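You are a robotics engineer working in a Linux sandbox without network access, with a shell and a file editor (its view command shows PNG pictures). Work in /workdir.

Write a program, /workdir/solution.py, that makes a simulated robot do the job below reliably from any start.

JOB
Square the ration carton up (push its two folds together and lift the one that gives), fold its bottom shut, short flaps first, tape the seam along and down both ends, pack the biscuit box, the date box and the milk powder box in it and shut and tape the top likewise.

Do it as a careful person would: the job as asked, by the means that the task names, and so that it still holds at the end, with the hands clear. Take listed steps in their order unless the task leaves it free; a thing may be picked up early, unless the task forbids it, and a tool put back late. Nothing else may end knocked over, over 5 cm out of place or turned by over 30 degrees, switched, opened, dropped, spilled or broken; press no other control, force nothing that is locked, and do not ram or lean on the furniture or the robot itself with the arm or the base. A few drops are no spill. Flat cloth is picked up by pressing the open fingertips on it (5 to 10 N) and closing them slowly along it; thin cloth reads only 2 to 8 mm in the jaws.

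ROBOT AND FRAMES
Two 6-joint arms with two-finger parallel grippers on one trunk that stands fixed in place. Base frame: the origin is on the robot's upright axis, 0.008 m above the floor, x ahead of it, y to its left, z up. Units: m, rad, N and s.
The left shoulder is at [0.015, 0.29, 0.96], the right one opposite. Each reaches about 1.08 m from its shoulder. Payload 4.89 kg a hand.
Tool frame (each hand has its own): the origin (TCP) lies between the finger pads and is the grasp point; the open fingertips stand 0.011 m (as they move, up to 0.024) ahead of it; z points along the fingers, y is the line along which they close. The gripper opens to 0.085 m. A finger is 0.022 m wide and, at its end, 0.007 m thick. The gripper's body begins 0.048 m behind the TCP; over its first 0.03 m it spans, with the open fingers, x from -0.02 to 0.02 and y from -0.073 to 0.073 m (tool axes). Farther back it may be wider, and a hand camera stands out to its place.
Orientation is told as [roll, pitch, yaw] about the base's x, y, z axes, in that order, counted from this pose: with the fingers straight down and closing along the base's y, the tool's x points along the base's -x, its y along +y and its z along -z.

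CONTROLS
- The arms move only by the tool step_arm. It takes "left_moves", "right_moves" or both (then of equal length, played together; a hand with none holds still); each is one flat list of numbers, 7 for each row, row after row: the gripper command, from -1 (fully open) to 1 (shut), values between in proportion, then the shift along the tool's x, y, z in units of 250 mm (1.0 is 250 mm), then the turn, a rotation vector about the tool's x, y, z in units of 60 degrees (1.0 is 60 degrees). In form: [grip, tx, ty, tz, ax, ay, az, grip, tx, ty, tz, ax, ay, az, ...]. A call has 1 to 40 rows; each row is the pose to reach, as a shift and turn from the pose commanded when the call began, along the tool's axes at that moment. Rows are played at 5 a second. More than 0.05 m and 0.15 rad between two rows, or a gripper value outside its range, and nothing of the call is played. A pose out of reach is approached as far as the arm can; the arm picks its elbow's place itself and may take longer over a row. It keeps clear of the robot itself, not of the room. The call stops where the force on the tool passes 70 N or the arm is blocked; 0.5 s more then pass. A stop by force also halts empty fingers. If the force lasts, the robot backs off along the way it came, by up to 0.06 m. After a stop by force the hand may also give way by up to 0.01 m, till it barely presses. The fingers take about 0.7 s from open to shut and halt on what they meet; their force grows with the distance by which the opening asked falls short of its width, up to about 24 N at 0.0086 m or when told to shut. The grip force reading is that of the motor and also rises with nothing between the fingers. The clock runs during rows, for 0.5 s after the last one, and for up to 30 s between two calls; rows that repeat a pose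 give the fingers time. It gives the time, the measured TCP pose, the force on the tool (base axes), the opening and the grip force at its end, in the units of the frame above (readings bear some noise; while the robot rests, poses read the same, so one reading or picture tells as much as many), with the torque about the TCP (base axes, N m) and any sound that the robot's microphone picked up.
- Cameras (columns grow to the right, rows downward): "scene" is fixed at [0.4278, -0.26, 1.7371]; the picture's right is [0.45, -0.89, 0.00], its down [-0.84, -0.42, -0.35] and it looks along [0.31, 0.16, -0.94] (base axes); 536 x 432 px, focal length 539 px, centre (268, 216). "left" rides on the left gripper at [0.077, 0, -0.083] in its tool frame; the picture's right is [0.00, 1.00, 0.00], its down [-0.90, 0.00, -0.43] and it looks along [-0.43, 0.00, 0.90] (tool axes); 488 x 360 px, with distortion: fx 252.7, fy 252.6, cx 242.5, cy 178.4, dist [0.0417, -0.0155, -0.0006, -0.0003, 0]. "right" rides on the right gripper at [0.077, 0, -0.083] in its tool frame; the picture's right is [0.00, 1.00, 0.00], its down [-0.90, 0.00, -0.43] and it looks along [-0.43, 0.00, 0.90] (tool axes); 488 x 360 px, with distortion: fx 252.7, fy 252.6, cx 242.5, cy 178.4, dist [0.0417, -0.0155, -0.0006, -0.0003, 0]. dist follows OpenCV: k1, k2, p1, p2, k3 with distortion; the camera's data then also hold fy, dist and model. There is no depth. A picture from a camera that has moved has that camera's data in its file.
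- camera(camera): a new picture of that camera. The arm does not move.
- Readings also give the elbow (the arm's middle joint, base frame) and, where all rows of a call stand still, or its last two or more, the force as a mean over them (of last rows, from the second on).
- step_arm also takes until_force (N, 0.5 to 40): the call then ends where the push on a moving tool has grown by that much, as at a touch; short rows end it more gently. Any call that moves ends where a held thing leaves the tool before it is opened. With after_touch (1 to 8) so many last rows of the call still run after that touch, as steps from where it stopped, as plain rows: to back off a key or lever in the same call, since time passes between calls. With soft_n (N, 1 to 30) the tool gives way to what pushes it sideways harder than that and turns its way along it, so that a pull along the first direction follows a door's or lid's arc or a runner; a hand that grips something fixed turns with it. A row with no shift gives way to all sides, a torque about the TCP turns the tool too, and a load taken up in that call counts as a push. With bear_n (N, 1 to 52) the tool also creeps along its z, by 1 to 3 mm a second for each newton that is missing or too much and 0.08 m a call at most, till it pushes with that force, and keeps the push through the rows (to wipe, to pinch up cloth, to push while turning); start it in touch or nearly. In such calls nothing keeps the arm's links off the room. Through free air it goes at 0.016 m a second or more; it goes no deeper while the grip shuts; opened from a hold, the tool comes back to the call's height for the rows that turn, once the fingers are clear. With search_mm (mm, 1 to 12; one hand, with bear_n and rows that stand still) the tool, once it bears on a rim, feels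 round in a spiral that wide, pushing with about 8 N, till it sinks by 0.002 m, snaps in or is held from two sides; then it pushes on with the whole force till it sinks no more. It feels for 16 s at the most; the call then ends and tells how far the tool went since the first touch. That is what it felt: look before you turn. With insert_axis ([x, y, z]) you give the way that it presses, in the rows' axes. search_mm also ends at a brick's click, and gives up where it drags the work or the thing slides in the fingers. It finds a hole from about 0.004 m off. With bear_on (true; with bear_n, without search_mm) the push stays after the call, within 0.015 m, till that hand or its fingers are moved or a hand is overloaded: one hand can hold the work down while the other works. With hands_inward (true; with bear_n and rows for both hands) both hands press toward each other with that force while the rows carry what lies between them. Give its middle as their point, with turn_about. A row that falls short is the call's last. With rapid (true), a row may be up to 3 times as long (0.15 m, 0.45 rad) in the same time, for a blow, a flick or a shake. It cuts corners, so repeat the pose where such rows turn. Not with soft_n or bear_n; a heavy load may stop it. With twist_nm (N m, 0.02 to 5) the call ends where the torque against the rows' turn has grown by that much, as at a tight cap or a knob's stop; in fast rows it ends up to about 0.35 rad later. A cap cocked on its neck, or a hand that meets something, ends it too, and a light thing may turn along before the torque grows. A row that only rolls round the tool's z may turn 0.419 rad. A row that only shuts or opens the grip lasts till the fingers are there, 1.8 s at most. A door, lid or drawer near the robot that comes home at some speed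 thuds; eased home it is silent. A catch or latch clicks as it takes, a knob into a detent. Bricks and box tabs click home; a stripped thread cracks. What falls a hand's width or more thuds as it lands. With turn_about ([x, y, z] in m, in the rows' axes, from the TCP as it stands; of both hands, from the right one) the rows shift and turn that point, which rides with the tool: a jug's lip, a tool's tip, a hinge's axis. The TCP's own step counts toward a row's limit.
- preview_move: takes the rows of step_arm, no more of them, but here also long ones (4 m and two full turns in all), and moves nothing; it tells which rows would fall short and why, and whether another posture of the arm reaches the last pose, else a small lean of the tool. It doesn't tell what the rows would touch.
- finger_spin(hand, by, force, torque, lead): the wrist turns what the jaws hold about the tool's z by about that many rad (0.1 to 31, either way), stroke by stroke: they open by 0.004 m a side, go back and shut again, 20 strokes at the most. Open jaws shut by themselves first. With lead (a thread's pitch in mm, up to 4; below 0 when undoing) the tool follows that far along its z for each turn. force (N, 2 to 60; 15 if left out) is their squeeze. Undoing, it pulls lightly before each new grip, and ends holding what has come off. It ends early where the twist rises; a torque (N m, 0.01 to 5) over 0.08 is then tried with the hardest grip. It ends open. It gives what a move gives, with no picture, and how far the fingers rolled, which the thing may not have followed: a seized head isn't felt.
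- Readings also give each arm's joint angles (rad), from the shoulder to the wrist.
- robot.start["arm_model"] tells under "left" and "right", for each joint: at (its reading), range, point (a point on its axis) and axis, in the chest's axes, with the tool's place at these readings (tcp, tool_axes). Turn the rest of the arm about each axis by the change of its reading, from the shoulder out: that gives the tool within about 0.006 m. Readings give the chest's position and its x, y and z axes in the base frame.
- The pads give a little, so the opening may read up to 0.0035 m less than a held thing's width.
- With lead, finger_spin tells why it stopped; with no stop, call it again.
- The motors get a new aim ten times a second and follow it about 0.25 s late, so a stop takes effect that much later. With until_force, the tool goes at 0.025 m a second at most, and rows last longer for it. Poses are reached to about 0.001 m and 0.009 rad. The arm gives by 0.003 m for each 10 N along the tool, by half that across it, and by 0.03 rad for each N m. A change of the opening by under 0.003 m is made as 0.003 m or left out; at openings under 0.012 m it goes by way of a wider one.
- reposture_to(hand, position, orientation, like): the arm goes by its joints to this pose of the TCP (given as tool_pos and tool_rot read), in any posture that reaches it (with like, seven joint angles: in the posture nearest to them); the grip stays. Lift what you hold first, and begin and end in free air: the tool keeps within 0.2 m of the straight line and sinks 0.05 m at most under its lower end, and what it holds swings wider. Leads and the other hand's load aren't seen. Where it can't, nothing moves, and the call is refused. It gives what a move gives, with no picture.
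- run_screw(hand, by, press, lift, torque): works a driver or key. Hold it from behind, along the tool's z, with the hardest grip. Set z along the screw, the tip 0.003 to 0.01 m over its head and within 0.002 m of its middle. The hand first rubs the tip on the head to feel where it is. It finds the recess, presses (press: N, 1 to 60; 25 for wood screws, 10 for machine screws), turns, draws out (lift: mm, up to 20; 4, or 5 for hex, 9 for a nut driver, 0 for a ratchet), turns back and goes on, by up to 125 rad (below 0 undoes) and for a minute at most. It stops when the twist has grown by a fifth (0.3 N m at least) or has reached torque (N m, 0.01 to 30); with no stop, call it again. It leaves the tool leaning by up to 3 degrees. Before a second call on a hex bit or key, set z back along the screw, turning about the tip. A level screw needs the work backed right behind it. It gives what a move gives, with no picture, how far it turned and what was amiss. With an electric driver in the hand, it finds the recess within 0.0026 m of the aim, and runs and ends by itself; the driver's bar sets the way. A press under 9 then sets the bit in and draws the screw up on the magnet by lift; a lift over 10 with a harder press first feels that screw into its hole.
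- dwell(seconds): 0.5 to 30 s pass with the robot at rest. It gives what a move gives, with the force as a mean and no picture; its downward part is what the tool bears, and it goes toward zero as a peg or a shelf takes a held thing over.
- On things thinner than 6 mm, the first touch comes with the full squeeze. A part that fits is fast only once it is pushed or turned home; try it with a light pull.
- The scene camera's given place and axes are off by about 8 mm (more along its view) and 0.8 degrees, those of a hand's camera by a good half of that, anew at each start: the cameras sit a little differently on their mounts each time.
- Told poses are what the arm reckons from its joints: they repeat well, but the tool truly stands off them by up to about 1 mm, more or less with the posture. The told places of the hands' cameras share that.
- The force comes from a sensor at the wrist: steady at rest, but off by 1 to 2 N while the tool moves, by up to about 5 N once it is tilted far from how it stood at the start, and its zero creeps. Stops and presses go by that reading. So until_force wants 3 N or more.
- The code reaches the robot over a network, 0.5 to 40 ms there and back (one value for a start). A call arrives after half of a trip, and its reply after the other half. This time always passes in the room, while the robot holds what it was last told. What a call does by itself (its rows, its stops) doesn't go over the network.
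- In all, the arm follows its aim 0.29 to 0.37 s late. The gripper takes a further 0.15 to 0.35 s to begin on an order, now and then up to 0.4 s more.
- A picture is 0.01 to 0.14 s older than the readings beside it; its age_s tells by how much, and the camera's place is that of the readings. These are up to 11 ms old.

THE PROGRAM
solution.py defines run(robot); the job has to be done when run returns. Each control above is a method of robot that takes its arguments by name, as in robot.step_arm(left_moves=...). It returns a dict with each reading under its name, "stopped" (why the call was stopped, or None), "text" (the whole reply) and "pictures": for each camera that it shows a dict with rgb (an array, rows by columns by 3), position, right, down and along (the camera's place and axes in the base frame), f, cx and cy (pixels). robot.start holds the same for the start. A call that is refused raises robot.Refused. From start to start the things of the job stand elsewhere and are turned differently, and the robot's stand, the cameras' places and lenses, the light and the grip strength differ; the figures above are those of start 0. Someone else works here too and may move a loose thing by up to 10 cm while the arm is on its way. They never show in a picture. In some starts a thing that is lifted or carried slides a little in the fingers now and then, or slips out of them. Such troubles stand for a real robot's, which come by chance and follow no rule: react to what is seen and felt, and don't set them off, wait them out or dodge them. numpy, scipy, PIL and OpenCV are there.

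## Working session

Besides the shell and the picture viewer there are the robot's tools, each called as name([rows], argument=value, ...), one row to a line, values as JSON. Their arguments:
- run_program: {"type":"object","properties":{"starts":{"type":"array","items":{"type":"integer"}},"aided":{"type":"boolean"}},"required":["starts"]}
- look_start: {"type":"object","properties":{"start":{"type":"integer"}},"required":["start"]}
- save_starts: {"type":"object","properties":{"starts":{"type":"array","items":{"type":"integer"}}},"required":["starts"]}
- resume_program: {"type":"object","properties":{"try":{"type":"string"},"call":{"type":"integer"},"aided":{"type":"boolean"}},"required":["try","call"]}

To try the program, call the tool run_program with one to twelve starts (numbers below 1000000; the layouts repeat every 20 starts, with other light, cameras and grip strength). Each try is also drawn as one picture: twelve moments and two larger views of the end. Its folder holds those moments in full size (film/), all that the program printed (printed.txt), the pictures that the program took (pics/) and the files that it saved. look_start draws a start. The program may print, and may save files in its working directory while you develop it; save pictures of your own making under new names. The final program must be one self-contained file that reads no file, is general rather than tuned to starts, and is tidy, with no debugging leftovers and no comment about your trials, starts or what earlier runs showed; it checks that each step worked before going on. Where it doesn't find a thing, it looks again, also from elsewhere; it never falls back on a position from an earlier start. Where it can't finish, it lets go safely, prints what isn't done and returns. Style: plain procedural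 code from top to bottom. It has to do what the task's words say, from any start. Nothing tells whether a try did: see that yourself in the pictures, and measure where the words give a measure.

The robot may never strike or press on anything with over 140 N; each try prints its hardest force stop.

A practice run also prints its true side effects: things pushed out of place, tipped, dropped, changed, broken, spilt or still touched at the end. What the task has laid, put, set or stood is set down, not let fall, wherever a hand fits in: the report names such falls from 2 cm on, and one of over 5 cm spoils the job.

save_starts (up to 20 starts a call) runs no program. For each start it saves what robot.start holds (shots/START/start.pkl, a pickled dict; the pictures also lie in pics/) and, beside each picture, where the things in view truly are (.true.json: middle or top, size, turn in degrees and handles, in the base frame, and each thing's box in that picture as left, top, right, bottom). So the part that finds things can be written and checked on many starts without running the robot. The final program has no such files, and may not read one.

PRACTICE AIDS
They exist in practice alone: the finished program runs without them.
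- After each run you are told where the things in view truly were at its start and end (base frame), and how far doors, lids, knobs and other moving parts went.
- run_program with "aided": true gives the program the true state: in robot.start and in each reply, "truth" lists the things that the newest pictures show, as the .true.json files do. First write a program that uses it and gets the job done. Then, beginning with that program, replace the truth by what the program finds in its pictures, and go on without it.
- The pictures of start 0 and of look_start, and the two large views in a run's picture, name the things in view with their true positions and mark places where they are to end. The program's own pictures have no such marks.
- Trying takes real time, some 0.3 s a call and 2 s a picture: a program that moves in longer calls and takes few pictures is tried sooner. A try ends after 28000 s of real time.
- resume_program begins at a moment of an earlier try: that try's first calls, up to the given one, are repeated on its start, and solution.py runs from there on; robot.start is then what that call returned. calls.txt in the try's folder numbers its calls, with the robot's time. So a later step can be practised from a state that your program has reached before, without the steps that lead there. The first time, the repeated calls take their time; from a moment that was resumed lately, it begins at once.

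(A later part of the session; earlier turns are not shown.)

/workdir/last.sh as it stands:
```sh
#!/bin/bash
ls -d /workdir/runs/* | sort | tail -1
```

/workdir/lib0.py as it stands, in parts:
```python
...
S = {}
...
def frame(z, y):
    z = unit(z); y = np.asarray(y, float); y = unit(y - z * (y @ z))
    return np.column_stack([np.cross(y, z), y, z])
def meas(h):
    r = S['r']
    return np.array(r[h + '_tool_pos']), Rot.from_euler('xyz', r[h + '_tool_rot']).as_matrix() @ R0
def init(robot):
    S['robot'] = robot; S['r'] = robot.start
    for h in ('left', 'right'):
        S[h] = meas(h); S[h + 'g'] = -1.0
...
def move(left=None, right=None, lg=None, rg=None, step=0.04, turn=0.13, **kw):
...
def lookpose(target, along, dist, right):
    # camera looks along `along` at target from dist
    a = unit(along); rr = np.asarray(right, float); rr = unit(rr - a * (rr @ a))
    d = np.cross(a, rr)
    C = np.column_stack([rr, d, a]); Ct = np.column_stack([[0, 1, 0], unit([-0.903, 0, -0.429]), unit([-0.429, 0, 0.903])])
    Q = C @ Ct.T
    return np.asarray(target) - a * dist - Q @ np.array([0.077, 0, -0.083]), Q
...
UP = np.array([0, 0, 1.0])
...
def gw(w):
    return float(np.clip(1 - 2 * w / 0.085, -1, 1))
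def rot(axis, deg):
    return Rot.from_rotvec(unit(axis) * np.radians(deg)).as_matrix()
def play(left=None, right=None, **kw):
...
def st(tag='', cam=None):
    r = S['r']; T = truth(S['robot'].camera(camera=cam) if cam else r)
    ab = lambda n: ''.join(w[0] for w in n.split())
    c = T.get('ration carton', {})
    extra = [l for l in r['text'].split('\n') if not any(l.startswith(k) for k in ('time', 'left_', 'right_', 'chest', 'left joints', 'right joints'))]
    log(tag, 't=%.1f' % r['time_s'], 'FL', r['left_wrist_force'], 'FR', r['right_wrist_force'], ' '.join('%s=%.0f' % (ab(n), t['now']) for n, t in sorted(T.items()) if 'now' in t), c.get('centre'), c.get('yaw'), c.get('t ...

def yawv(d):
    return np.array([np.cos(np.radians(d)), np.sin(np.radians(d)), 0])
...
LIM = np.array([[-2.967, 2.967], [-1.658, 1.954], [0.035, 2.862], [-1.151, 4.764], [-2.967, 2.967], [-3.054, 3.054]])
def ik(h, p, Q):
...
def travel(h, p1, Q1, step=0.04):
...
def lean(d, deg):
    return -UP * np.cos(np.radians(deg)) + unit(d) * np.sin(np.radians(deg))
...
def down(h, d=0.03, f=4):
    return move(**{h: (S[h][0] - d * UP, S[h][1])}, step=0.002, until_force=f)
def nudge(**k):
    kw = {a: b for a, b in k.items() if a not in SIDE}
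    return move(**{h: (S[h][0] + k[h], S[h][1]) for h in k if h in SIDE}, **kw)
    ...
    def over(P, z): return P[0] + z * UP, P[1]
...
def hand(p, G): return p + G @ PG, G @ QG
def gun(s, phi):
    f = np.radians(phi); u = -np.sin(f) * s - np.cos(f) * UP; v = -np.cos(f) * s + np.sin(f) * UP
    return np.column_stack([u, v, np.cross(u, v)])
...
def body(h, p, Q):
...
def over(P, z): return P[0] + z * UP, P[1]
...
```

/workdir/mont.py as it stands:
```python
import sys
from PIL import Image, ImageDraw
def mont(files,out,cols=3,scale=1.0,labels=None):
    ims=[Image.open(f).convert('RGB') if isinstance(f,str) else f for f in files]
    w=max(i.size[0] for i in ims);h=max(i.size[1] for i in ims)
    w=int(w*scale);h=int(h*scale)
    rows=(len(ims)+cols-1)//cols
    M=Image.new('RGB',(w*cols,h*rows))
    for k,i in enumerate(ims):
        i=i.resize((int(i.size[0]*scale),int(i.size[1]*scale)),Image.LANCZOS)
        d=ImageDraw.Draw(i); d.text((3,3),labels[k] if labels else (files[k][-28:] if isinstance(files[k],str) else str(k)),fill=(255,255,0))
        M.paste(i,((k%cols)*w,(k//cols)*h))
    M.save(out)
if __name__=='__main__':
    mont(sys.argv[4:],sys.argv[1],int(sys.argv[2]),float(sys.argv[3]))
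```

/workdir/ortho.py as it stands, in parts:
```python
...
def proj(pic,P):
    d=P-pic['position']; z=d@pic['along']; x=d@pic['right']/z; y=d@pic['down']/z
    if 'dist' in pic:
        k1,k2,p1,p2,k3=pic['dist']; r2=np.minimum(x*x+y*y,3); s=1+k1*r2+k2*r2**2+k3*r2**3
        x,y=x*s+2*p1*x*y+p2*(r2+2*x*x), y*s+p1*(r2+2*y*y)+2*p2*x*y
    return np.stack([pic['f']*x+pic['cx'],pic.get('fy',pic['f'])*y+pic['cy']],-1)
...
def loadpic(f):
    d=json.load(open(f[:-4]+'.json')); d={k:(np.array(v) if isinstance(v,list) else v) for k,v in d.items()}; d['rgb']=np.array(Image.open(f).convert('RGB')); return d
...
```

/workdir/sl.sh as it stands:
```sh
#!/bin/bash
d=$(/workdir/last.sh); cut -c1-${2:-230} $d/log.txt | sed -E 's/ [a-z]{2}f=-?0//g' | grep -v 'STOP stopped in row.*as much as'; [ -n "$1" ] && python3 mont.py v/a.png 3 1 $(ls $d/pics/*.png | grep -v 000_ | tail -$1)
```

View /workdir/v/a.png

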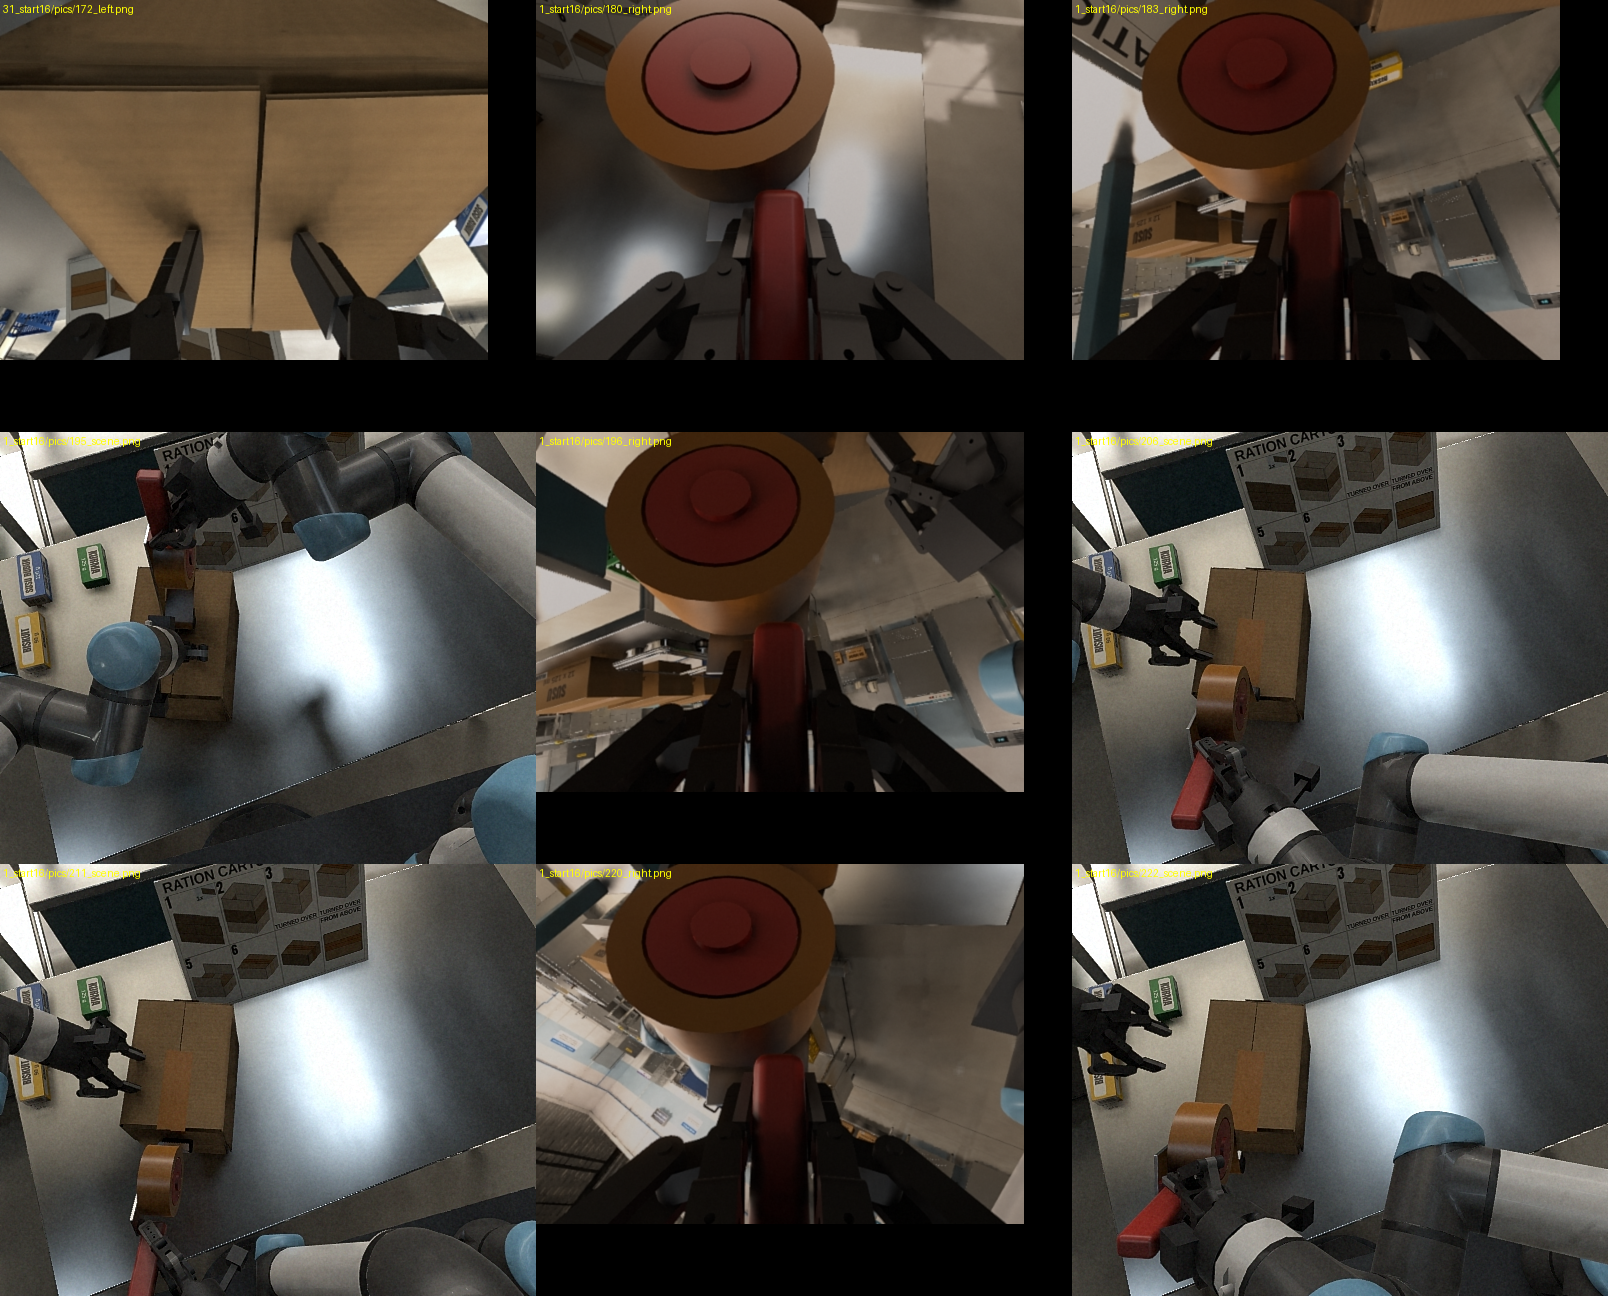

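```bash
cd /workdir; tail -1 runs/031_start16/calls.txt; ls runs/031_start16/film
cat > e14.py <<'EOF'
def run(robot):
    init(robot)
    s = yawv(162); C = np.array([0.526, 0.032, 0.877]); b = np.cross(s, UP)
    S['leftg'] = gw(0.05); S['rightg'] = 1
    top = C + 0.0528 * UP
    def G(x, z, phi): return hand(top + x * s + z * UP, gun(s, phi))
    move(lg=-1)
    travel('left', *lookpose(top + 0.0 * s + 0.15 * UP, -b - 0.1 * UP, 0.22, s))
    move(right=G(0, 0.13, 0)); st('side', 'left')
    nudge(right=-0.3 * b + 0.05 * UP)
    nudge(left=0.1 * UP)
    travel('left', *lookpose(C + 0.12 * s, -s - 0.5 * b - 1.0 * UP, 0.25, -b)); st('near', 'left')
    nudge(left=0.15 * UP)
    travel('left', *over(lookpose(C - 0.12 * s, s - 0.7 * b - 1.0 * UP, 0.25, b), 0.15)); nudge(left=-0.15 * UP); st('far', 'left')
EOF
cat lib0.py e14.py > solution.py
```

```text
182 393.9 s camera
00_239s.png
01_253s.png
02_267s.png
03_282s.png
04_302s.png
05_319s.png
06_340s.png
07_361s.png
08_369s.png
09_376s.png
10_394s.png
11_394s.png
```

resume_program(try="031_start16", call=182, aided=true)

```text
start 16: the program crashed; ended at 448 s after 13 calls; force stops 0; side effects: ration gun is still touched; picture: runs/032_start16/film.png
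truly, at the start (base frame, m): ration carton middle [0.419, -0.167, 0.742], turned -85.0 degrees; biscuit box middle [0.298, 0.154, 0.758], turned -78.0 degrees; ration carton inside top [0.375, -0.171, 0.829], turned -85.0 degrees; date box middle [0.413, 0.021, 0.756], turned 152.0 degrees; milk powder box middle [0.532, 0.141, 0.76], turned -12.0 degrees; ration carton back top flap middle [0.529, -0.327, 0.752], turned to 0.0 degrees (shut 90.0, open 0.0); ration carton back wall middle [0.435, -0.336, 0.752], turned to 178.0 degrees (shut 90.0, open 0.0); red tape gun middle [0.49, -0.603, 0.769], turned 15.0 degrees; ration carton back bottom flap middle [0.342, -0.345, 0.752], turned to 0.0 degrees (shut 90.0, open 0.0); ration carton front top flap middle [0.512, -0.158, 0.742], turned to 0.0 degrees (shut 90.0, open 0.0); leaflet middle [0.819, -0.214, 0.873], turned -85.0 degrees; ration carton left top flap middle [0.505, -0.124, 0.749], turned to 0.0 degrees (shut 90.0, open 0.0); ration carton left wall middle [0.416, -0.132, 0.749], turned to 2.0 degrees (shut 90.0, open 0.0); ration carton front bottom flap middle [0.326, -0.176, 0.742], turned to 0.0 degrees (shut 90.0, open 0.0); ration carton left bottom flap middle [0.326, -0.141, 0.749], turned to 0.0 degrees (shut 90.0, open 0.0)
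truly, at the end (base frame, m): ration carton middle [0.498, -0.049, 0.877], turned -18.0 degrees; biscuit box middle [0.65, 0.35, 0.758], turned 0.0 degrees; ration carton inside top [0.524, 0.033, 0.922], turned -18.0 degrees; date box middle [0.8, 0.2, 0.756], turned 180.0 degrees; milk powder box middle [0.799, 0.33, 0.76], turned 0.0 degrees; red tape gun middle [0.483, -0.268, 1.251], turned 149.0 degrees; ration carton left bottom flap middle [0.45, 0.057, 0.924], turned to 89.7 degrees (shut 90.0, open 0.0); ration carton back bottom flap middle [0.539, 0.074, 0.928], turned to 89.7 degrees (shut 90.0, open 0.0); ration carton front bottom flap middle [0.511, -0.008, 0.928], turned to 89.7 degrees (shut 90.0, open 0.0); ration carton left wall middle [0.409, 0.07, 0.877], turned to 89.3 degrees (shut 90.0, open 0.0); ration carton back wall middle [0.552, 0.116, 0.877], turned to 90.7 degrees (shut 90.0, open 0.0); ration carton right bottom flap middle [0.6, 0.01, 0.924], turned to 89.7 degrees (shut 90.0, open 0.0); ration carton right wall middle [0.641, -0.004, 0.877], turned to 89.3 degrees (shut 90.0, open 0.0); ration carton left top flap middle [0.409, 0.07, 0.787], turned to 0.2 degrees (shut 90.0, open 0.0)
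truly, parts that move: ration carton back top flap turns from 90 (shut) to 0 (open) degrees: 0 at the start, 0 to 0 on the way, 0 at the end; ration carton back wall turns from 90 (shut) to 0 (open) degrees: 178 at the start, 90.6 to 178 on the way, 90.7 at the end; ration carton back bottom flap turns from 90 (shut) to 0 (open) degrees: 0 at the start, 0 to 90.3 on the way, 89.7 at the end; ration carton front top flap turns from 90 (shut) to 0 (open) degrees: 0 at the start, -1.9 to 0 on the way, -0.4 at the end; ration carton left top flap turns from 90 (shut) to 0 (open) degrees: 0 at the start, 0 to 0.2 on the way, 0.2 at the end; ration carton left wall turns from 90 (shut) to 0 (open) degrees: 2 at the start, 2 to 89.4 on the way, 89.3 at the end; ration carton front bottom flap turns from 90 (shut) to 0 (open) degrees: 0 at the start, 0 to 90.3 on the way, 89.7 at the end; ration carton left bottom flap turns from 90 (shut) to 0 (open) degrees: 0 at the start, 0 to 90 on the way, 89.7 at the end
Traceback (most recent call last):
  File "solution.py", line 312, in run
    travel('left', *over(lookpose(C - 0.12 * s, s - 0.7 * b - 1.0 * UP, 0.25, b), 0.15)); nudge(left=-0.15 * UP); st('far', 'left')
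    ~~~~~~^^^^^^^^^^^^^^^^^^^^^^^^^^^^^^^^^^^^^^^^^^^^^^^^^^^^^^^^^^^^^^^^^^^^^^^^^^^^^^
  File "solution.py", line 105, in travel
    p0, Q0 = S[h]; qa = ik(h, p0, Q0)[5]; qb = ik(h, p1, Q1)[5]
                                               ~~~~~~~~~~~~~^^^
TypeError: 'NoneType' object is not subscriptable
```

```bash
cd /workdir; ./sl.sh 3
```

```text
side t=400.6 FL [0.8, -1.8, 5.4] FR [0.5, -0.3, -4.0] bbf=90 bw=91 fbf=90 lbf=90 lw=89 rbf=90 rw=89 [0.498, -0.049, 0.877] -18.0 90 
STOP None ['left hand out of reach, approached as far as the arm can: row 11 (row 11: joint 4 at its end (1 is at the shoulder); short by 0.003 m and 0.052 rad)']
near t=446.5 FL [-0.1, 0.6, 5.9] FR [1.0, -0.9, -4.2] bbf=90 bw=91 fbf=90 lbf=90 lw=89 rbf=90 rw=89 [0.498, -0.049, 0.877] -18.0 90 ['left hand out of reach, approached as far as the arm can: row 11 (row 11: jo
```

View /workdir/v/a.png

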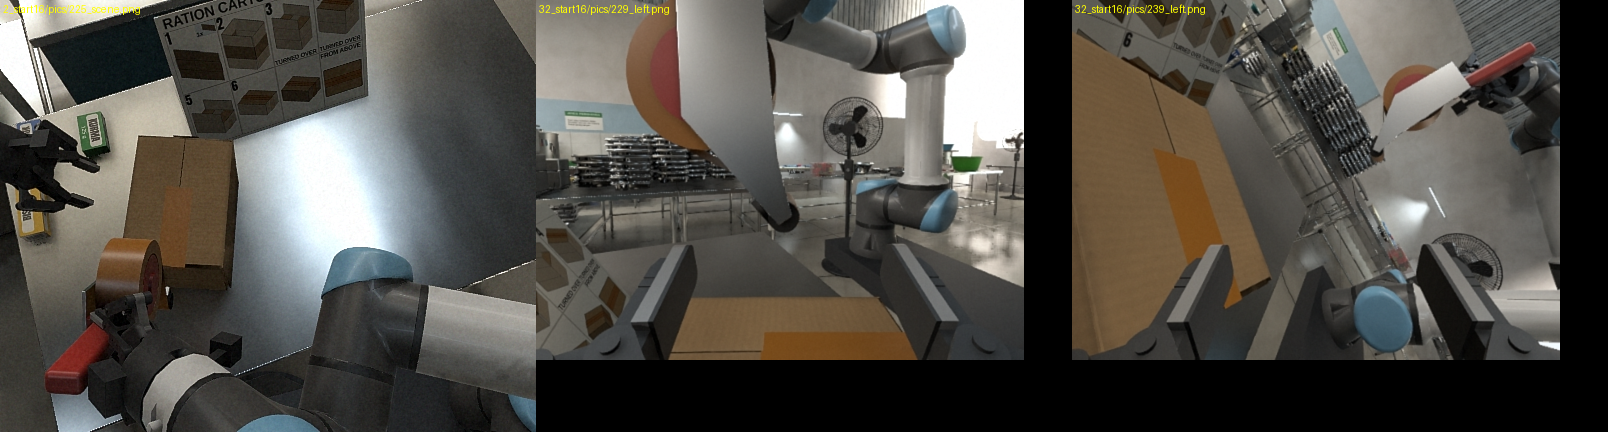

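```bash
cd /workdir; cat > t3.py <<'EOF'
from lib0 import *
from ortho import *
p=loadpic('runs/032_start16/pics/229_left.png')
s = yawv(162); C = np.array([0.526, 0.032, 0.877]); b = np.cross(s, UP); top=C+0.0528*UP
o=top+0.13*UP
ims=[]
for w in (0.029,0.0):
    X,Z=np.meshgrid(np.arange(-0.08,0.04,0.0002),np.arange(0.09,-0.03,-0.0002))
    uv=proj(p,o+w*b+X[...,None]*s+Z[...,None]*UP).astype(np.float32)
    im=cv2.remap(p['rgb'],uv[...,0],uv[...,1],cv2.INTER_CUBIC); im=(255*(im/255.)**0.6).astype(np.uint8)
    cv2.circle(im,(400,450),60,(0,255,0),1)
    ims.append(Image.fromarray(im))
q=Image.open('runs/031_start16/pics/222_scene.png') if 0 else None
import glob
f=sorted(glob.glob('runs/031_start16/pics/*scene.png'))
ims.append(Image.open(f[-2]).crop((110,220,230,340)).resize((600,600),Image.BICUBIC).point(lambda v:255*(v/255)**0.6))
mont(ims,'v/a.png',3,1)
EOF
python3 t3.py
cat >> lib0.py <<'EOF'
def okpose(h, p, Q, zmin):
    q = ik(h, p, Q)
    if q is None or (q < LIM[:, 0] + 0.1).any() or (q > LIM[:, 1] - 0.1).any() or not 0.3 < q[4] < 2.8 or q[2] < 0.4: return False
    B = body(h, p, Q)
    return (B[:, 2] - B[:, 3]).min() > zmin and p[2] > zmin + 0.03
EOF
cat > t4.py <<'EOF'
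from lib0 import *
s = yawv(162); C = np.array([0.526, 0.032, 0.877]); b = np.cross(s, UP)
for nm,p,Q in (('near',C+0.19*s+0.02*UP,frame(lean(-s,10),b)),('far',C-0.17*s+0.06*b+0.06*UP,frame(lean(s,5),-b))):
    print(nm,ik('left',p,Q),okpose('left',p,Q,0.8))
EOF
python3 t4.py
```

```text
near [ 0.5697 -0.021   2.339   2.487   1.6147  0.2519] True
far [ 0.3551  0.7189  1.0915  1.7232  1.5672 -3.1008] False
```

View /workdir/v/a.png

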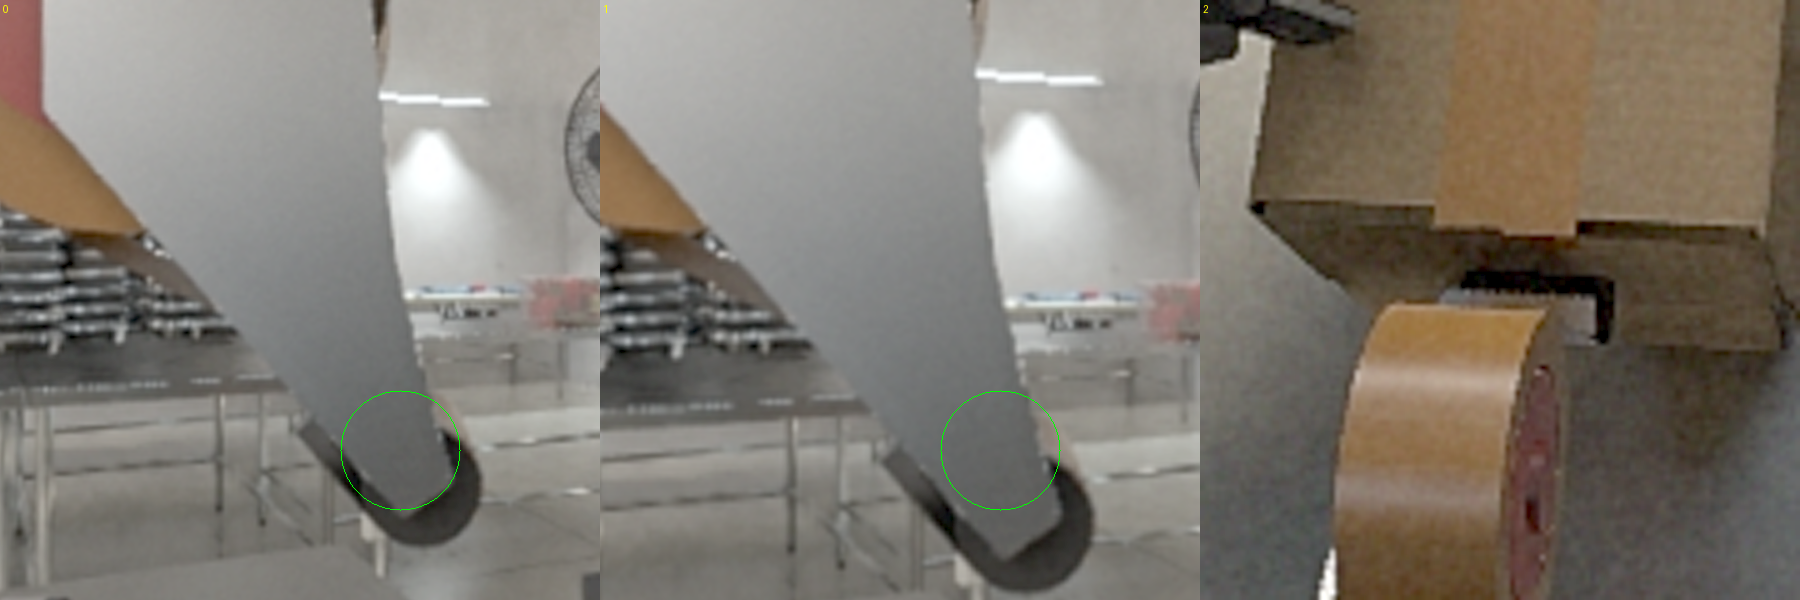

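```bash
cd /workdir; sed -n '160,170p' runs/031_start16/calls.txt
python3 - <<'EOF'
s=open('lib0.py').read()
s=s.replace("'FR', r['right_wrist_force'], ","'FR', r['right_wrist_force'], 'dL', np.round(1000 * (meas('left')[0] - S['left'][0]), 1), 'dR', np.round(1000 * (meas('right')[0] - S['right'][0]), 1), np.round(np.degrees(Rot.from_matrix(meas('right')[1] @ S['right'][1].T).as_rotvec()), 1), ")
open('lib0.py','w').write(s)
EOF
cat > e14.py <<'EOF'
def run(robot):
    init(robot)
    s = yawv(162); C = np.array([0.525, 0.033, 0.877]); b = np.cross(s, UP)
    S['leftg'] = gw(0.05); S['rightg'] = 1
    top = C + 0.0528 * UP
    def G(x, z, phi): return hand(top + x * s + z * UP, gun(s, phi))
    down('left'); nudge(left=-0.008 * UP); st('hold')
    R = 0.0095; x0 = -0.132
    play(right=[G(-x0 - R + R * np.sin(a), R * np.cos(a), 50 + 35 * a / (np.pi / 2)) for a in np.linspace(0, np.pi / 2, 8)]); st('edge')
    for z in (-0.01, -0.02, -0.03):
        move(right=G(-x0, z, 85), step=0.004); st(z)
    st('down', 'scene')
    for z in (-0.03, -0.04, -0.05, -0.06):
        move(right=G(-x0 - 0.003, z, 85), step=0.004); st(z)
    st('down', 'scene')
    for x in (0.15, 0.17, 0.2):
        move(right=G(x, -0.06 + (x - 0.14), 50), step=0.004); st(x)
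    move(right=G(0.2, 0.1, 30), step=0.01); st('up')
    nudge(left=0.1 * UP + 0.05 * b); move(right=G(0, 0.13, 0))
    nudge(right=-0.3 * b + 0.05 * UP); st('end', 'scene')
    move(lg=-1)
    travel('left', C + 0.17 * s + 0.15 * UP, frame(lean(-s, 20), b)); nudge(left=-0.18 * UP); st('near', 'left'); nudge(left=0.18 * UP)
    travel('left', C - 0.17 * s + 0.15 * UP, rot(UP, -20) @ frame(lean(s, 10), -b)); nudge(left=-0.17 * UP); st('far', 'left'); nudge(left=0.18 * UP)
EOF
cat lib0.py e14.py > solution.py
```

```text
160 343.6 s step_arm
161 347.3 s step_arm
162 349.5 s step_arm
163 354.0 s step_arm
164 361.4 s step_arm
165 368.5 s step_arm
166 368.5 s camera
167 370.8 s step_arm
168 372.6 s step_arm
169 374.5 s step_arm
170 376.3 s step_arm
```

resume_program(try="031_start16", call=166, aided=true)

```text
start 16: the program ran to its end; ended at 418 s after 30 calls; force stops 0; side effects: ration gun is still touched; picture: runs/033_start16/film.png
truly, at the start (base frame, m): ration carton middle [0.419, -0.167, 0.742], turned -85.0 degrees; biscuit box middle [0.298, 0.154, 0.758], turned -78.0 degrees; ration carton inside top [0.375, -0.171, 0.829], turned -85.0 degrees; date box middle [0.413, 0.021, 0.756], turned 152.0 degrees; milk powder box middle [0.532, 0.141, 0.76], turned -12.0 degrees; ration carton back top flap middle [0.529, -0.327, 0.752], turned to 0.0 degrees (shut 90.0, open 0.0); ration carton back wall middle [0.435, -0.336, 0.752], turned to 178.0 degrees (shut 90.0, open 0.0); red tape gun middle [0.49, -0.603, 0.769], turned 15.0 degrees; ration carton back bottom flap middle [0.342, -0.345, 0.752], turned to 0.0 degrees (shut 90.0, open 0.0); ration carton front top flap middle [0.512, -0.158, 0.742], turned to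 0.0 degrees (shut 90.0, open 0.0); leaflet middle [0.819, -0.214, 0.873], turned -85.0 degrees; ration carton left top flap middle [0.505, -0.124, 0.749], turned to 0.0 degrees (shut 90.0, open 0.0); ration carton left wall middle [0.416, -0.132, 0.749], turned to 2.0 degrees (shut 90.0, open 0.0); ration carton front bottom flap middle [0.326, -0.176, 0.742], turned to 0.0 degrees (shut 90.0, open 0.0); ration carton left bottom flap middle [0.326, -0.141, 0.749], turned to 0.0 degrees (shut 90.0, open 0.0)
truly, at the end (base frame, m): ration carton middle [0.498, -0.048, 0.877], turned -18.0 degrees; biscuit box middle [0.65, 0.35, 0.758], turned 0.0 degrees; ration carton inside top [0.524, 0.035, 0.922], turned -18.0 degrees; date box middle [0.8, 0.2, 0.756], turned 180.0 degrees; milk powder box middle [0.799, 0.33, 0.76], turned 0.0 degrees; red tape gun middle [0.48, -0.269, 1.254], turned -78.0 degrees; ration carton right bottom flap middle [0.6, 0.011, 0.924], turned to 89.7 degrees (shut 90.0, open 0.0); ration carton right wall middle [0.641, -0.002, 0.877], turned to 89.3 degrees (shut 90.0, open 0.0); ration carton back bottom flap middle [0.539, 0.076, 0.928], turned to 89.7 degrees (shut 90.0, open 0.0); ration carton front bottom flap middle [0.511, -0.007, 0.928], turned to 89.7 degrees (shut 90.0, open 0.0); ration carton back wall middle [0.552, 0.117, 0.877], turned to 90.7 degrees (shut 90.0, open 0.0); ration carton right top flap middle [0.641, -0.003, 0.787], turned to -0.0 degrees (shut 90.0, open 0.0); ration carton left bottom flap middle [0.45, 0.058, 0.924], turned to 89.7 degrees (shut 90.0, open 0.0); leaflet middle [0.819, -0.214, 0.873], turned -85.0 degrees; ration carton front top flap middle [0.498, -0.048, 0.783], turned to -0.7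 degrees (shut 90.0, open 0.0); ration carton back top flap middle [0.552, 0.116, 0.783], turned to 2.0 degrees (shut 90.0, open 0.0)
truly, parts that move: ration carton back top flap turns from 90 (shut) to 0 (open) degrees: 0 at the start, 0 to 2 on the way, 2 at the end; ration carton back wall turns from 90 (shut) to 0 (open) degrees: 178 at the start, 90.6 to 178 on the way, 90.7 at the end; ration carton back bottom flap turns from 90 (shut) to 0 (open) degrees: 0 at the start, 0 to 90.3 on the way, 89.7 at the end; ration carton front top flap turns from 90 (shut) to 0 (open) degrees: 0 at the start, -1.9 to 0 on the way, -0.7 at the end; ration carton left top flap turns from 90 (shut) to 0 (open) degrees: 0 at the start, 0 to 0.2 on the way, 0.2 at the end; ration carton left wall turns from 90 (shut) to 0 (open) degrees: 2 at the start, 2 to 89.4 on the way, 89.3 at the end; ration carton front bottom flap turns from 90 (shut) to 0 (open) degrees: 0 at the start, 0 to 90.3 on the way, 89.7 at the end; ration carton left bottom flap turns from 90 (shut) to 0 (open) degrees: 0 at the start, 0 to 90 on the way, 89.7 at the end
```

```bash
cd /workdir; ./sl.sh 5 330 | sed -E 's/ [a-z]{2,3}=-?[0-9]+//g'
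```

```text
hold t=370.4 FL [-1.9, -0.2, 22.7] FR [0.0, -1.3, -0.2] dL [-0.1  0.1  7.3] dR [-0.3  0.   0. ] [0.1 0.  0. ] [0.497, -0.05, 0.877] -18.0 90 
edge t=372.8 FL [-1.7, 0.2, 23.1] FR [-4.0, -1.2, -3.5] dL [-0.1  0.3  7.3] dR [-1.5  0.1 -1.5] [0.3 0.6 0. ] [0.497, -0.049, 0.877] -18.0 90 ['heard: rip']
-0.01 t=374.1 FL [-1.7, 0.4, 22.8] FR [-4.3, -0.4, -3.2] dL [-0.1  0.3  7.3] dR [-1.6 -0.2 -1.8] [0.4 0.7 0.2] [0.497, -0.049, 0.877] -18.0 90 
-0.02 t=375.3 FL [-1.6, 0.6, 22.8] FR [-4.8, -0.6, -3.5] dL [-0.1  0.3  7.3] dR [-1.6 -0.4 -1.5] [0.5 0.7 0.2] [0.497, -0.049, 0.877] -18.0 90 ['heard: rip']
STOP None ["right hand out of reach, approached as far as the arm can: row 3 (row 3: the arm would meet the robot's body; short by 0.005 m and 0.0 rad)"]
-0.03 t=376.6 FL [-1.6, 0.7, 22.7] FR [-4.6, -0.4, -2.8] dL [0. 0. 0.] dR [0. 0. 0.] [0. 0. 0.] [0.497, -0.049, 0.877] -18.0 90 ["right hand out of reach, approached as far as the arm can: row 3 (row 3: the arm would meet the robot's body; short by 0.005 m and 0.0
down t=376.6 FL [-1.6, 0.7, 22.7] FR [-4.6, -0.4, -2.8] dL [0. 0. 0.] dR [0. 0. 0.] [0. 0. 0.] [0.497, -0.049, 0.877] -18.0 90 ["right hand out of reach, approached as far as the arm can: row 3 (row 3: the arm would meet the robot's body; short by 0.005 m and 0.0 
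STOP None ["right hand out of reach, approached as far as the arm can: row 2 (row 2: the arm would meet the robot's body; short by 0.005 m and 0.017 rad)"]
-0.03 t=377.6 FL [-1.7, 0.7, 22.6] FR [-4.1, -0.5, -3.0] dL [0. 0. 0.] dR [0. 0. 0.] [0. 0. 0.] [0.497, -0.049, 0.877] -18.0 90 ["right hand out of reach, approached as far as the arm can: row 2 (row 2: the arm would meet the robot's body; short by 0.005 m and 0.0
STOP None ["right hand out of reach, approached as far as the arm can: row 1 (row 1: the arm would meet the robot's body; short by 0.003 m and 0.0 rad)"]
-0.04 t=378.5 FL [-1.9, 0.4, 22.7] FR [-4.3, -0.7, -3.3] dL [0. 0. 0.] dR [0. 0. 0.] [0. 0. 0.] [0.497, -0.049, 0.877] -18.0 90 ["right hand out of reach, approached as far as the arm can: row 1 (row 1: the arm would meet the robot's body; short by 0.003 m and 0.0
STOP None ["right hand out of reach, approached as far as the arm can: row 1 (row 1: the arm would meet the robot's body; short by 0.004 m and 0.0 rad)"]
-0.05 t=379.4 FL [-1.6, 0.6, 22.9] FR [-4.2, -0.5, -3.2] dL [0. 0. 0.] dR [0. 0. 0.] [0. 0. 0.] [0.497, -0.049, 0.877] -18.0 90 ["right hand out of reach, approached as far as the arm can: row 1 (row 1: the arm would meet the robot's body; short by 0.004 m and 0.0
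STOP None ["right hand out of reach, approached as far as the arm can: row 1 (row 1: the arm would meet the robot's body; short by 0.004 m and 0.0 rad)"]
-0.06 t=380.2 FL [-1.7, 0.8, 22.7] FR [-4.3, -0.5, -3.2] dL [0. 0. 0.] dR [0. 0. 0.] [0. 0. 0.] [0.498, -0.049, 0.877] -18.0 90 ["right hand out of reach, approached as far as the arm can: row 1 (row 1: the arm would meet the robot's body; short by 0.004 m and 0.0
down t=380.2 FL [-1.7, 0.8, 22.7] FR [-4.3, -0.5, -3.2] dL [0. 0. 0.] dR [0. 0. 0.] [0. 0. 0.] [0.498, -0.049, 0.877] -18.0 90 ["right hand out of reach, approached as far as the arm can: row 1 (row 1: the arm would meet the robot's body; short by 0.004 m and 0.0 
0.15 t=385.5 FL [-2.3, 1.6, 23.6] FR [0.2, -1.3, -4.3] dL [0. 0. 0.] dR [0.2 0.1 1.2] [-0.3 -0.  -0.2] [0.498, -0.049, 0.877] -18.0 90 ['heard: rip']
0.17 t=387.7 FL [-1.9, 1.0, 22.6] FR [0.4, -1.9, -3.8] dL [0. 0. 0.] dR [0.2 0.2 1.5] [-0.3 -0.  -0.2] [0.498, -0.049, 0.877] -18.0 90 
0.2 t=390.6 FL [-1.9, 1.0, 22.9] FR [0.0, -1.6, -4.8] dL [0.1 0.  0. ] dR [0.  1.1 1.2] [-0.3 -0.  -0.2] [0.498, -0.049, 0.877] -18.0 90 
up t=394.2 FL [-1.9, 0.9, 22.9] FR [0.2, -0.9, -3.5] dL [0.1 0.  0. ] dR [-1.9  1.4  2.1] [-0.3 -0.1 -0.3] [0.498, -0.049, 0.877] -18.0 90 ['heard: snap']
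STOP stopped in row 3 (left hand): the held thing left the tool; the commanded pose is now the measured one 
end t=401.0 FL [-1.3, 1.4, 1.2] FR [0.4, 0.4, -3.8] dL [-0.5  0.1 -0.1] dR [-0.4  0.2  0.9] [-0.1 -0.2 -0.3] [0.498, -0.048, 0.877] -18.0 90 
near t=407.5 FL [-0.1, 1.6, 0.8] FR [0.3, -0.5, -3.6] dL [-1.1  0.5  0.1] dR [-0.5  0.5  0.9] [-0.1 -0.2 -0.2] [0.498, -0.048, 0.877] -18.0 90 
far t=415.9 FL [0.6, 0.5, -0.1] FR [0.6, -0.7, -4.2] dL [-1.1  0.1  0. ] dR [-0.4  0.4  0.8] [-0.  -0.1 -0.1] [0.498, -0.048, 0.877] -18.0 90 
```

View /workdir/v/a.png

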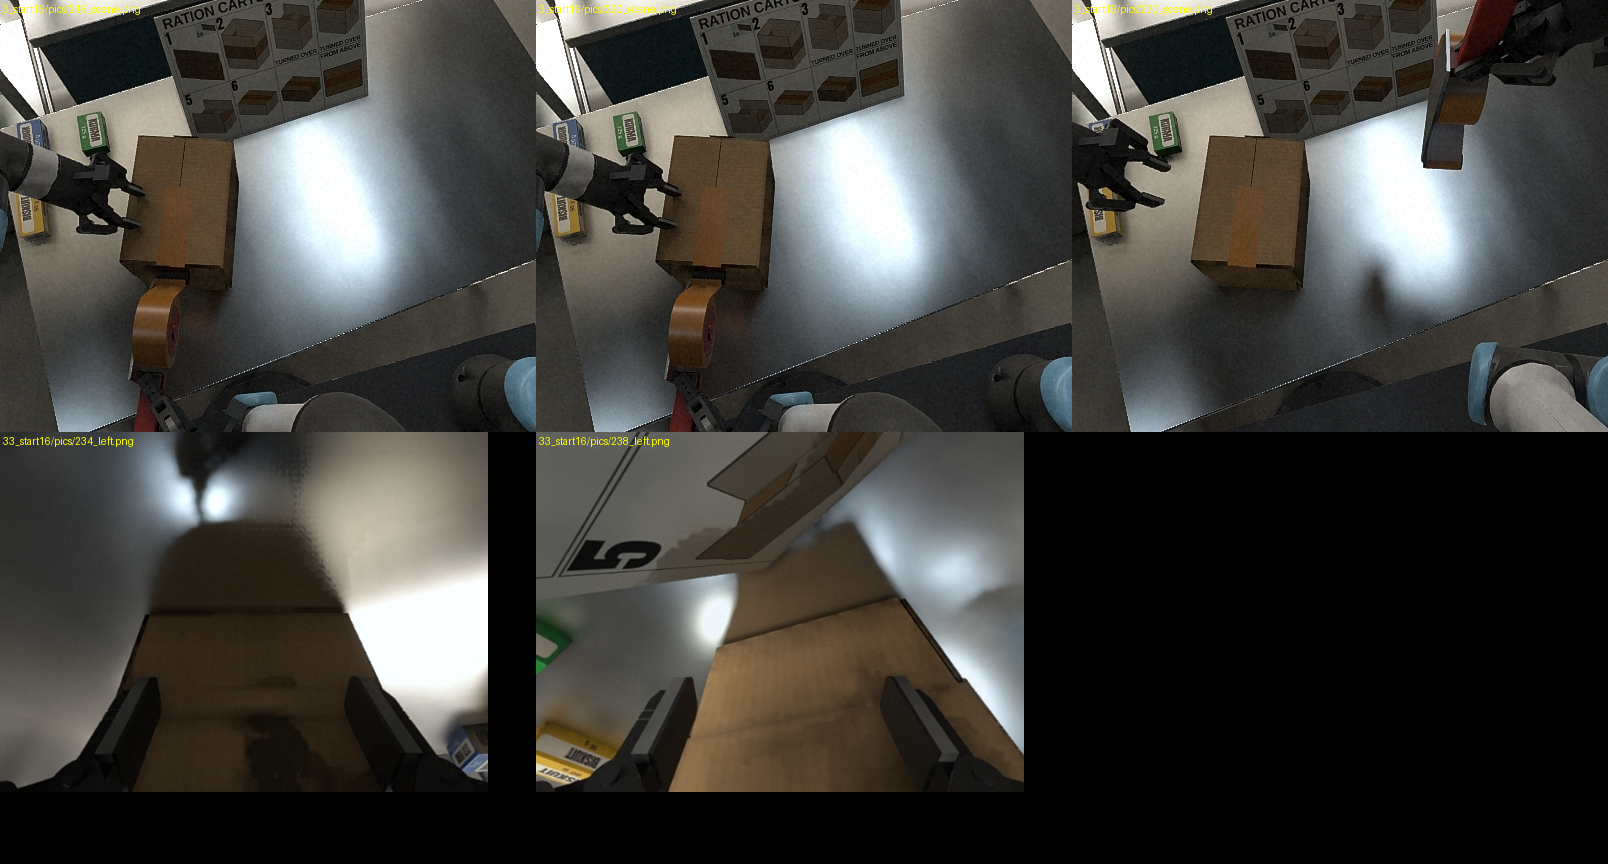

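```bash
cd /workdir; tail -1 runs/033_start16/calls.txt
cat > e14.py <<'EOF'
def run(robot):
    init(robot)
    s = yawv(162); C = np.array([0.525, 0.033, 0.877]); b = np.cross(s, UP)
    S['leftg'] = -1; S['rightg'] = 1
    travel('left', C - 0.14 * s + 0.09 * UP, rot(UP, -20) @ frame(lean(s, 15), -b)); st('far', 'left'); nudge(left=0.08 * UP)
    travel('left', C + 0.17 * s + 0.15 * UP, frame(lean(-s, 30), b)); nudge(left=-0.09 * UP); st('near', 'left')
EOF
cat lib0.py e14.py > solution.py
```

```text
196 417.6 s step_arm
```

resume_program(try="033_start16", call=196, aided=true)

```text
start 16: the program ran to its end; ended at 426 s after 6 calls; force stops 0; side effects: ration gun is still touched; picture: runs/034_start16/film.png
truly, at the start (base frame, m): ration carton middle [0.419, -0.167, 0.742], turned -85.0 degrees; biscuit box middle [0.298, 0.154, 0.758], turned -78.0 degrees; ration carton inside top [0.375, -0.171, 0.829], turned -85.0 degrees; date box middle [0.413, 0.021, 0.756], turned 152.0 degrees; milk powder box middle [0.532, 0.141, 0.76], turned -12.0 degrees; ration carton back top flap middle [0.529, -0.327, 0.752], turned to 0.0 degrees (shut 90.0, open 0.0); ration carton back wall middle [0.435, -0.336, 0.752], turned to 178.0 degrees (shut 90.0, open 0.0); red tape gun middle [0.49, -0.603, 0.769], turned 15.0 degrees; ration carton back bottom flap middle [0.342, -0.345, 0.752], turned to 0.0 degrees (shut 90.0, open 0.0); ration carton front top flap middle [0.512, -0.158, 0.742], turned to 0.0 degrees (shut 90.0, open 0.0); leaflet middle [0.819, -0.214, 0.873], turned -85.0 degrees; ration carton left top flap middle [0.505, -0.124, 0.749], turned to 0.0 degrees (shut 90.0, open 0.0); ration carton left wall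 middle [0.416, -0.132, 0.749], turned to 2.0 degrees (shut 90.0, open 0.0); ration carton front bottom flap middle [0.326, -0.176, 0.742], turned to 0.0 degrees (shut 90.0, open 0.0); ration carton left bottom flap middle [0.326, -0.141, 0.749], turned to 0.0 degrees (shut 90.0, open 0.0)
truly, at the end (base frame, m): ration carton middle [0.498, -0.048, 0.877], turned -18.0 degrees; biscuit box middle [0.65, 0.35, 0.758], turned 0.0 degrees; ration carton inside top [0.524, 0.035, 0.922], turned -18.0 degrees; date box middle [0.8, 0.2, 0.756], turned 180.0 degrees; milk powder box middle [0.799, 0.33, 0.76], turned 0.0 degrees; red tape gun middle [0.48, -0.269, 1.254], turned -78.0 degrees; ration carton left wall middle [0.409, 0.072, 0.877], turned to 89.3 degrees (shut 90.0, open 0.0); ration carton left bottom flap middle [0.45, 0.058, 0.924], turned to 89.7 degrees (shut 90.0, open 0.0); ration carton left top flap middle [0.409, 0.072, 0.787], turned to 0.2 degrees (shut 90.0, open 0.0); ration carton front bottom flap middle [0.511, -0.007, 0.928], turned to 89.7 degrees (shut 90.0, open 0.0); ration carton back bottom flap middle [0.539, 0.076, 0.928], turned to 89.7 degrees (shut 90.0, open 0.0); ration carton back wall middle [0.552, 0.117, 0.877], turned to 90.7 degrees (shut 90.0, open 0.0); ration carton front top flap middle [0.498, -0.048, 0.783], turned to -0.7 degrees (shut 90.0, open 0.0); ration carton back top flap middle [0.552, 0.116, 0.783], turned to 2.0 degrees (shut 90.0, open 0.0); ration carton right bottom flap middle [0.6, 0.011, 0.924], turned to 89.7 degrees (shut 90.0, open 0.0); ration carton right wall middle [0.641, -0.002, 0.877], turned to 89.3 degrees (shut 90.0, open 0.0)
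truly, parts that move: ration carton back top flap turns from 90 (shut) to 0 (open) degrees: 0 at the start, 0 to 2 on the way, 2 at the end; ration carton back wall turns from 90 (shut) to 0 (open) degrees: 178 at the start, 90.7 to 178 on the way, 90.7 at the end; ration carton back bottom flap turns from 90 (shut) to 0 (open) degrees: 0 at the start, 0 to 89.7 on the way, 89.7 at the end; ration carton front top flap turns from 90 (shut) to 0 (open) degrees: 0 at the start, -1 to 0 on the way, -0.7 at the end; ration carton left top flap turns from 90 (shut) to 0 (open) degrees: 0 at the start, 0 to 0.2 on the way, 0.2 at the end; ration carton left wall turns from 90 (shut) to 0 (open) degrees: 2 at the start, 2 to 89.3 on the way, 89.3 at the end; ration carton front bottom flap turns from 90 (shut) to 0 (open) degrees: 0 at the start, 0 to 89.8 on the way, 89.7 at the end; ration carton left bottom flap turns from 90 (shut) to 0 (open) degrees: 0 at the start, 0 to 89.7 on the way, 89.7 at the end
```

```bash
cd /workdir; ./sl.sh 2 30
```

```text
far t=418.6 FL [0.5, 0.4, 0.8]
near t=426.1 FL [0.0, 0.7, 2.1
```

View /workdir/v/a.png

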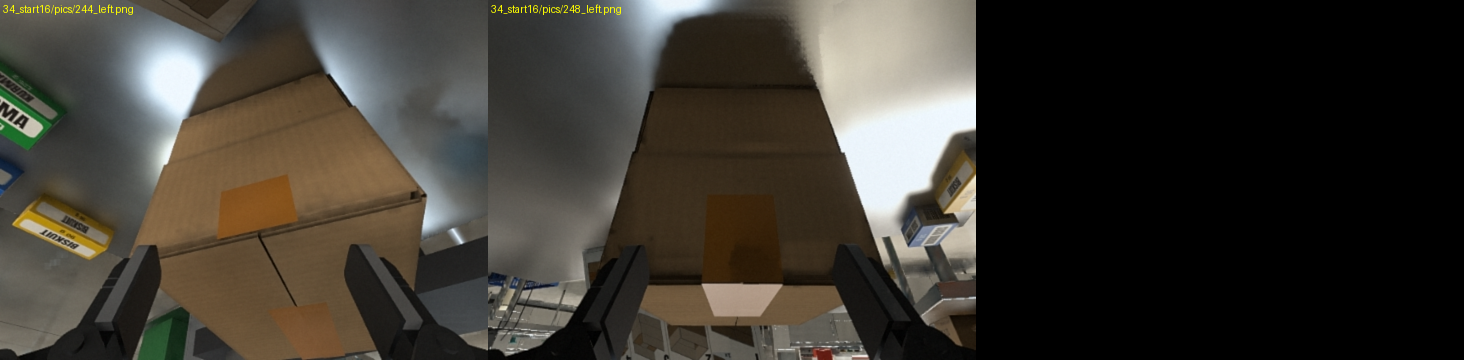

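```bash
cd /workdir; cat > e14.py <<'EOF'
def run(robot):
    init(robot)
    s = yawv(162); C = np.array([0.525, 0.033, 0.877]); b = np.cross(s, UP)
    S['leftg'] = gw(0.05); S['rightg'] = 1
    top = C + 0.0528 * UP
    def G(x, z, phi): return hand(top + x * s + z * UP, gun(s, phi))
    move(right=G(0, 0.13, 0), lg=-1); nudge(right=-0.3 * b + 0.05 * UP)
    travel('left', C + 0.17 * s + 0.15 * UP, frame(lean(-s, 30), b)); nudge(left=-0.09 * UP); st('near', 'left')
EOF
cat lib0.py e14.py > solution.py
cat > t5.py <<'EOF'
from lib0 import *
from ortho import *
import glob,sys
s = yawv(162); C = np.array([0.525, 0.035, 0.877]); b = np.cross(s, UP); top=C+0.0528*UP
ims=[]
for f,sg in zip(sys.argv[1::2],sys.argv[2::2]):
    p=loadpic(sorted(glob.glob(f))[-1]); sg=int(sg)
    X,Z=np.meshgrid(np.arange(-0.06,0.06,0.0003),np.arange(0.01,-0.11,-0.0003))
    uv=proj(p,top+sg*0.1237*s+X[...,None]*b+Z[...,None]*UP).astype(np.float32)
    im=cv2.remap(p['rgb'],uv[...,0],uv[...,1],cv2.INTER_CUBIC); im=(255*(im/255.)**0.7).astype(np.uint8)
    for k in range(11): cv2.line(im,(0,int((k+1)*33.3)),(30,int((k+1)*33.3)),(0,255,0))
    ims.append(Image.fromarray(im))
mont(ims,'v/a.png',3,1)
EOF
```

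```text
(no output)
```

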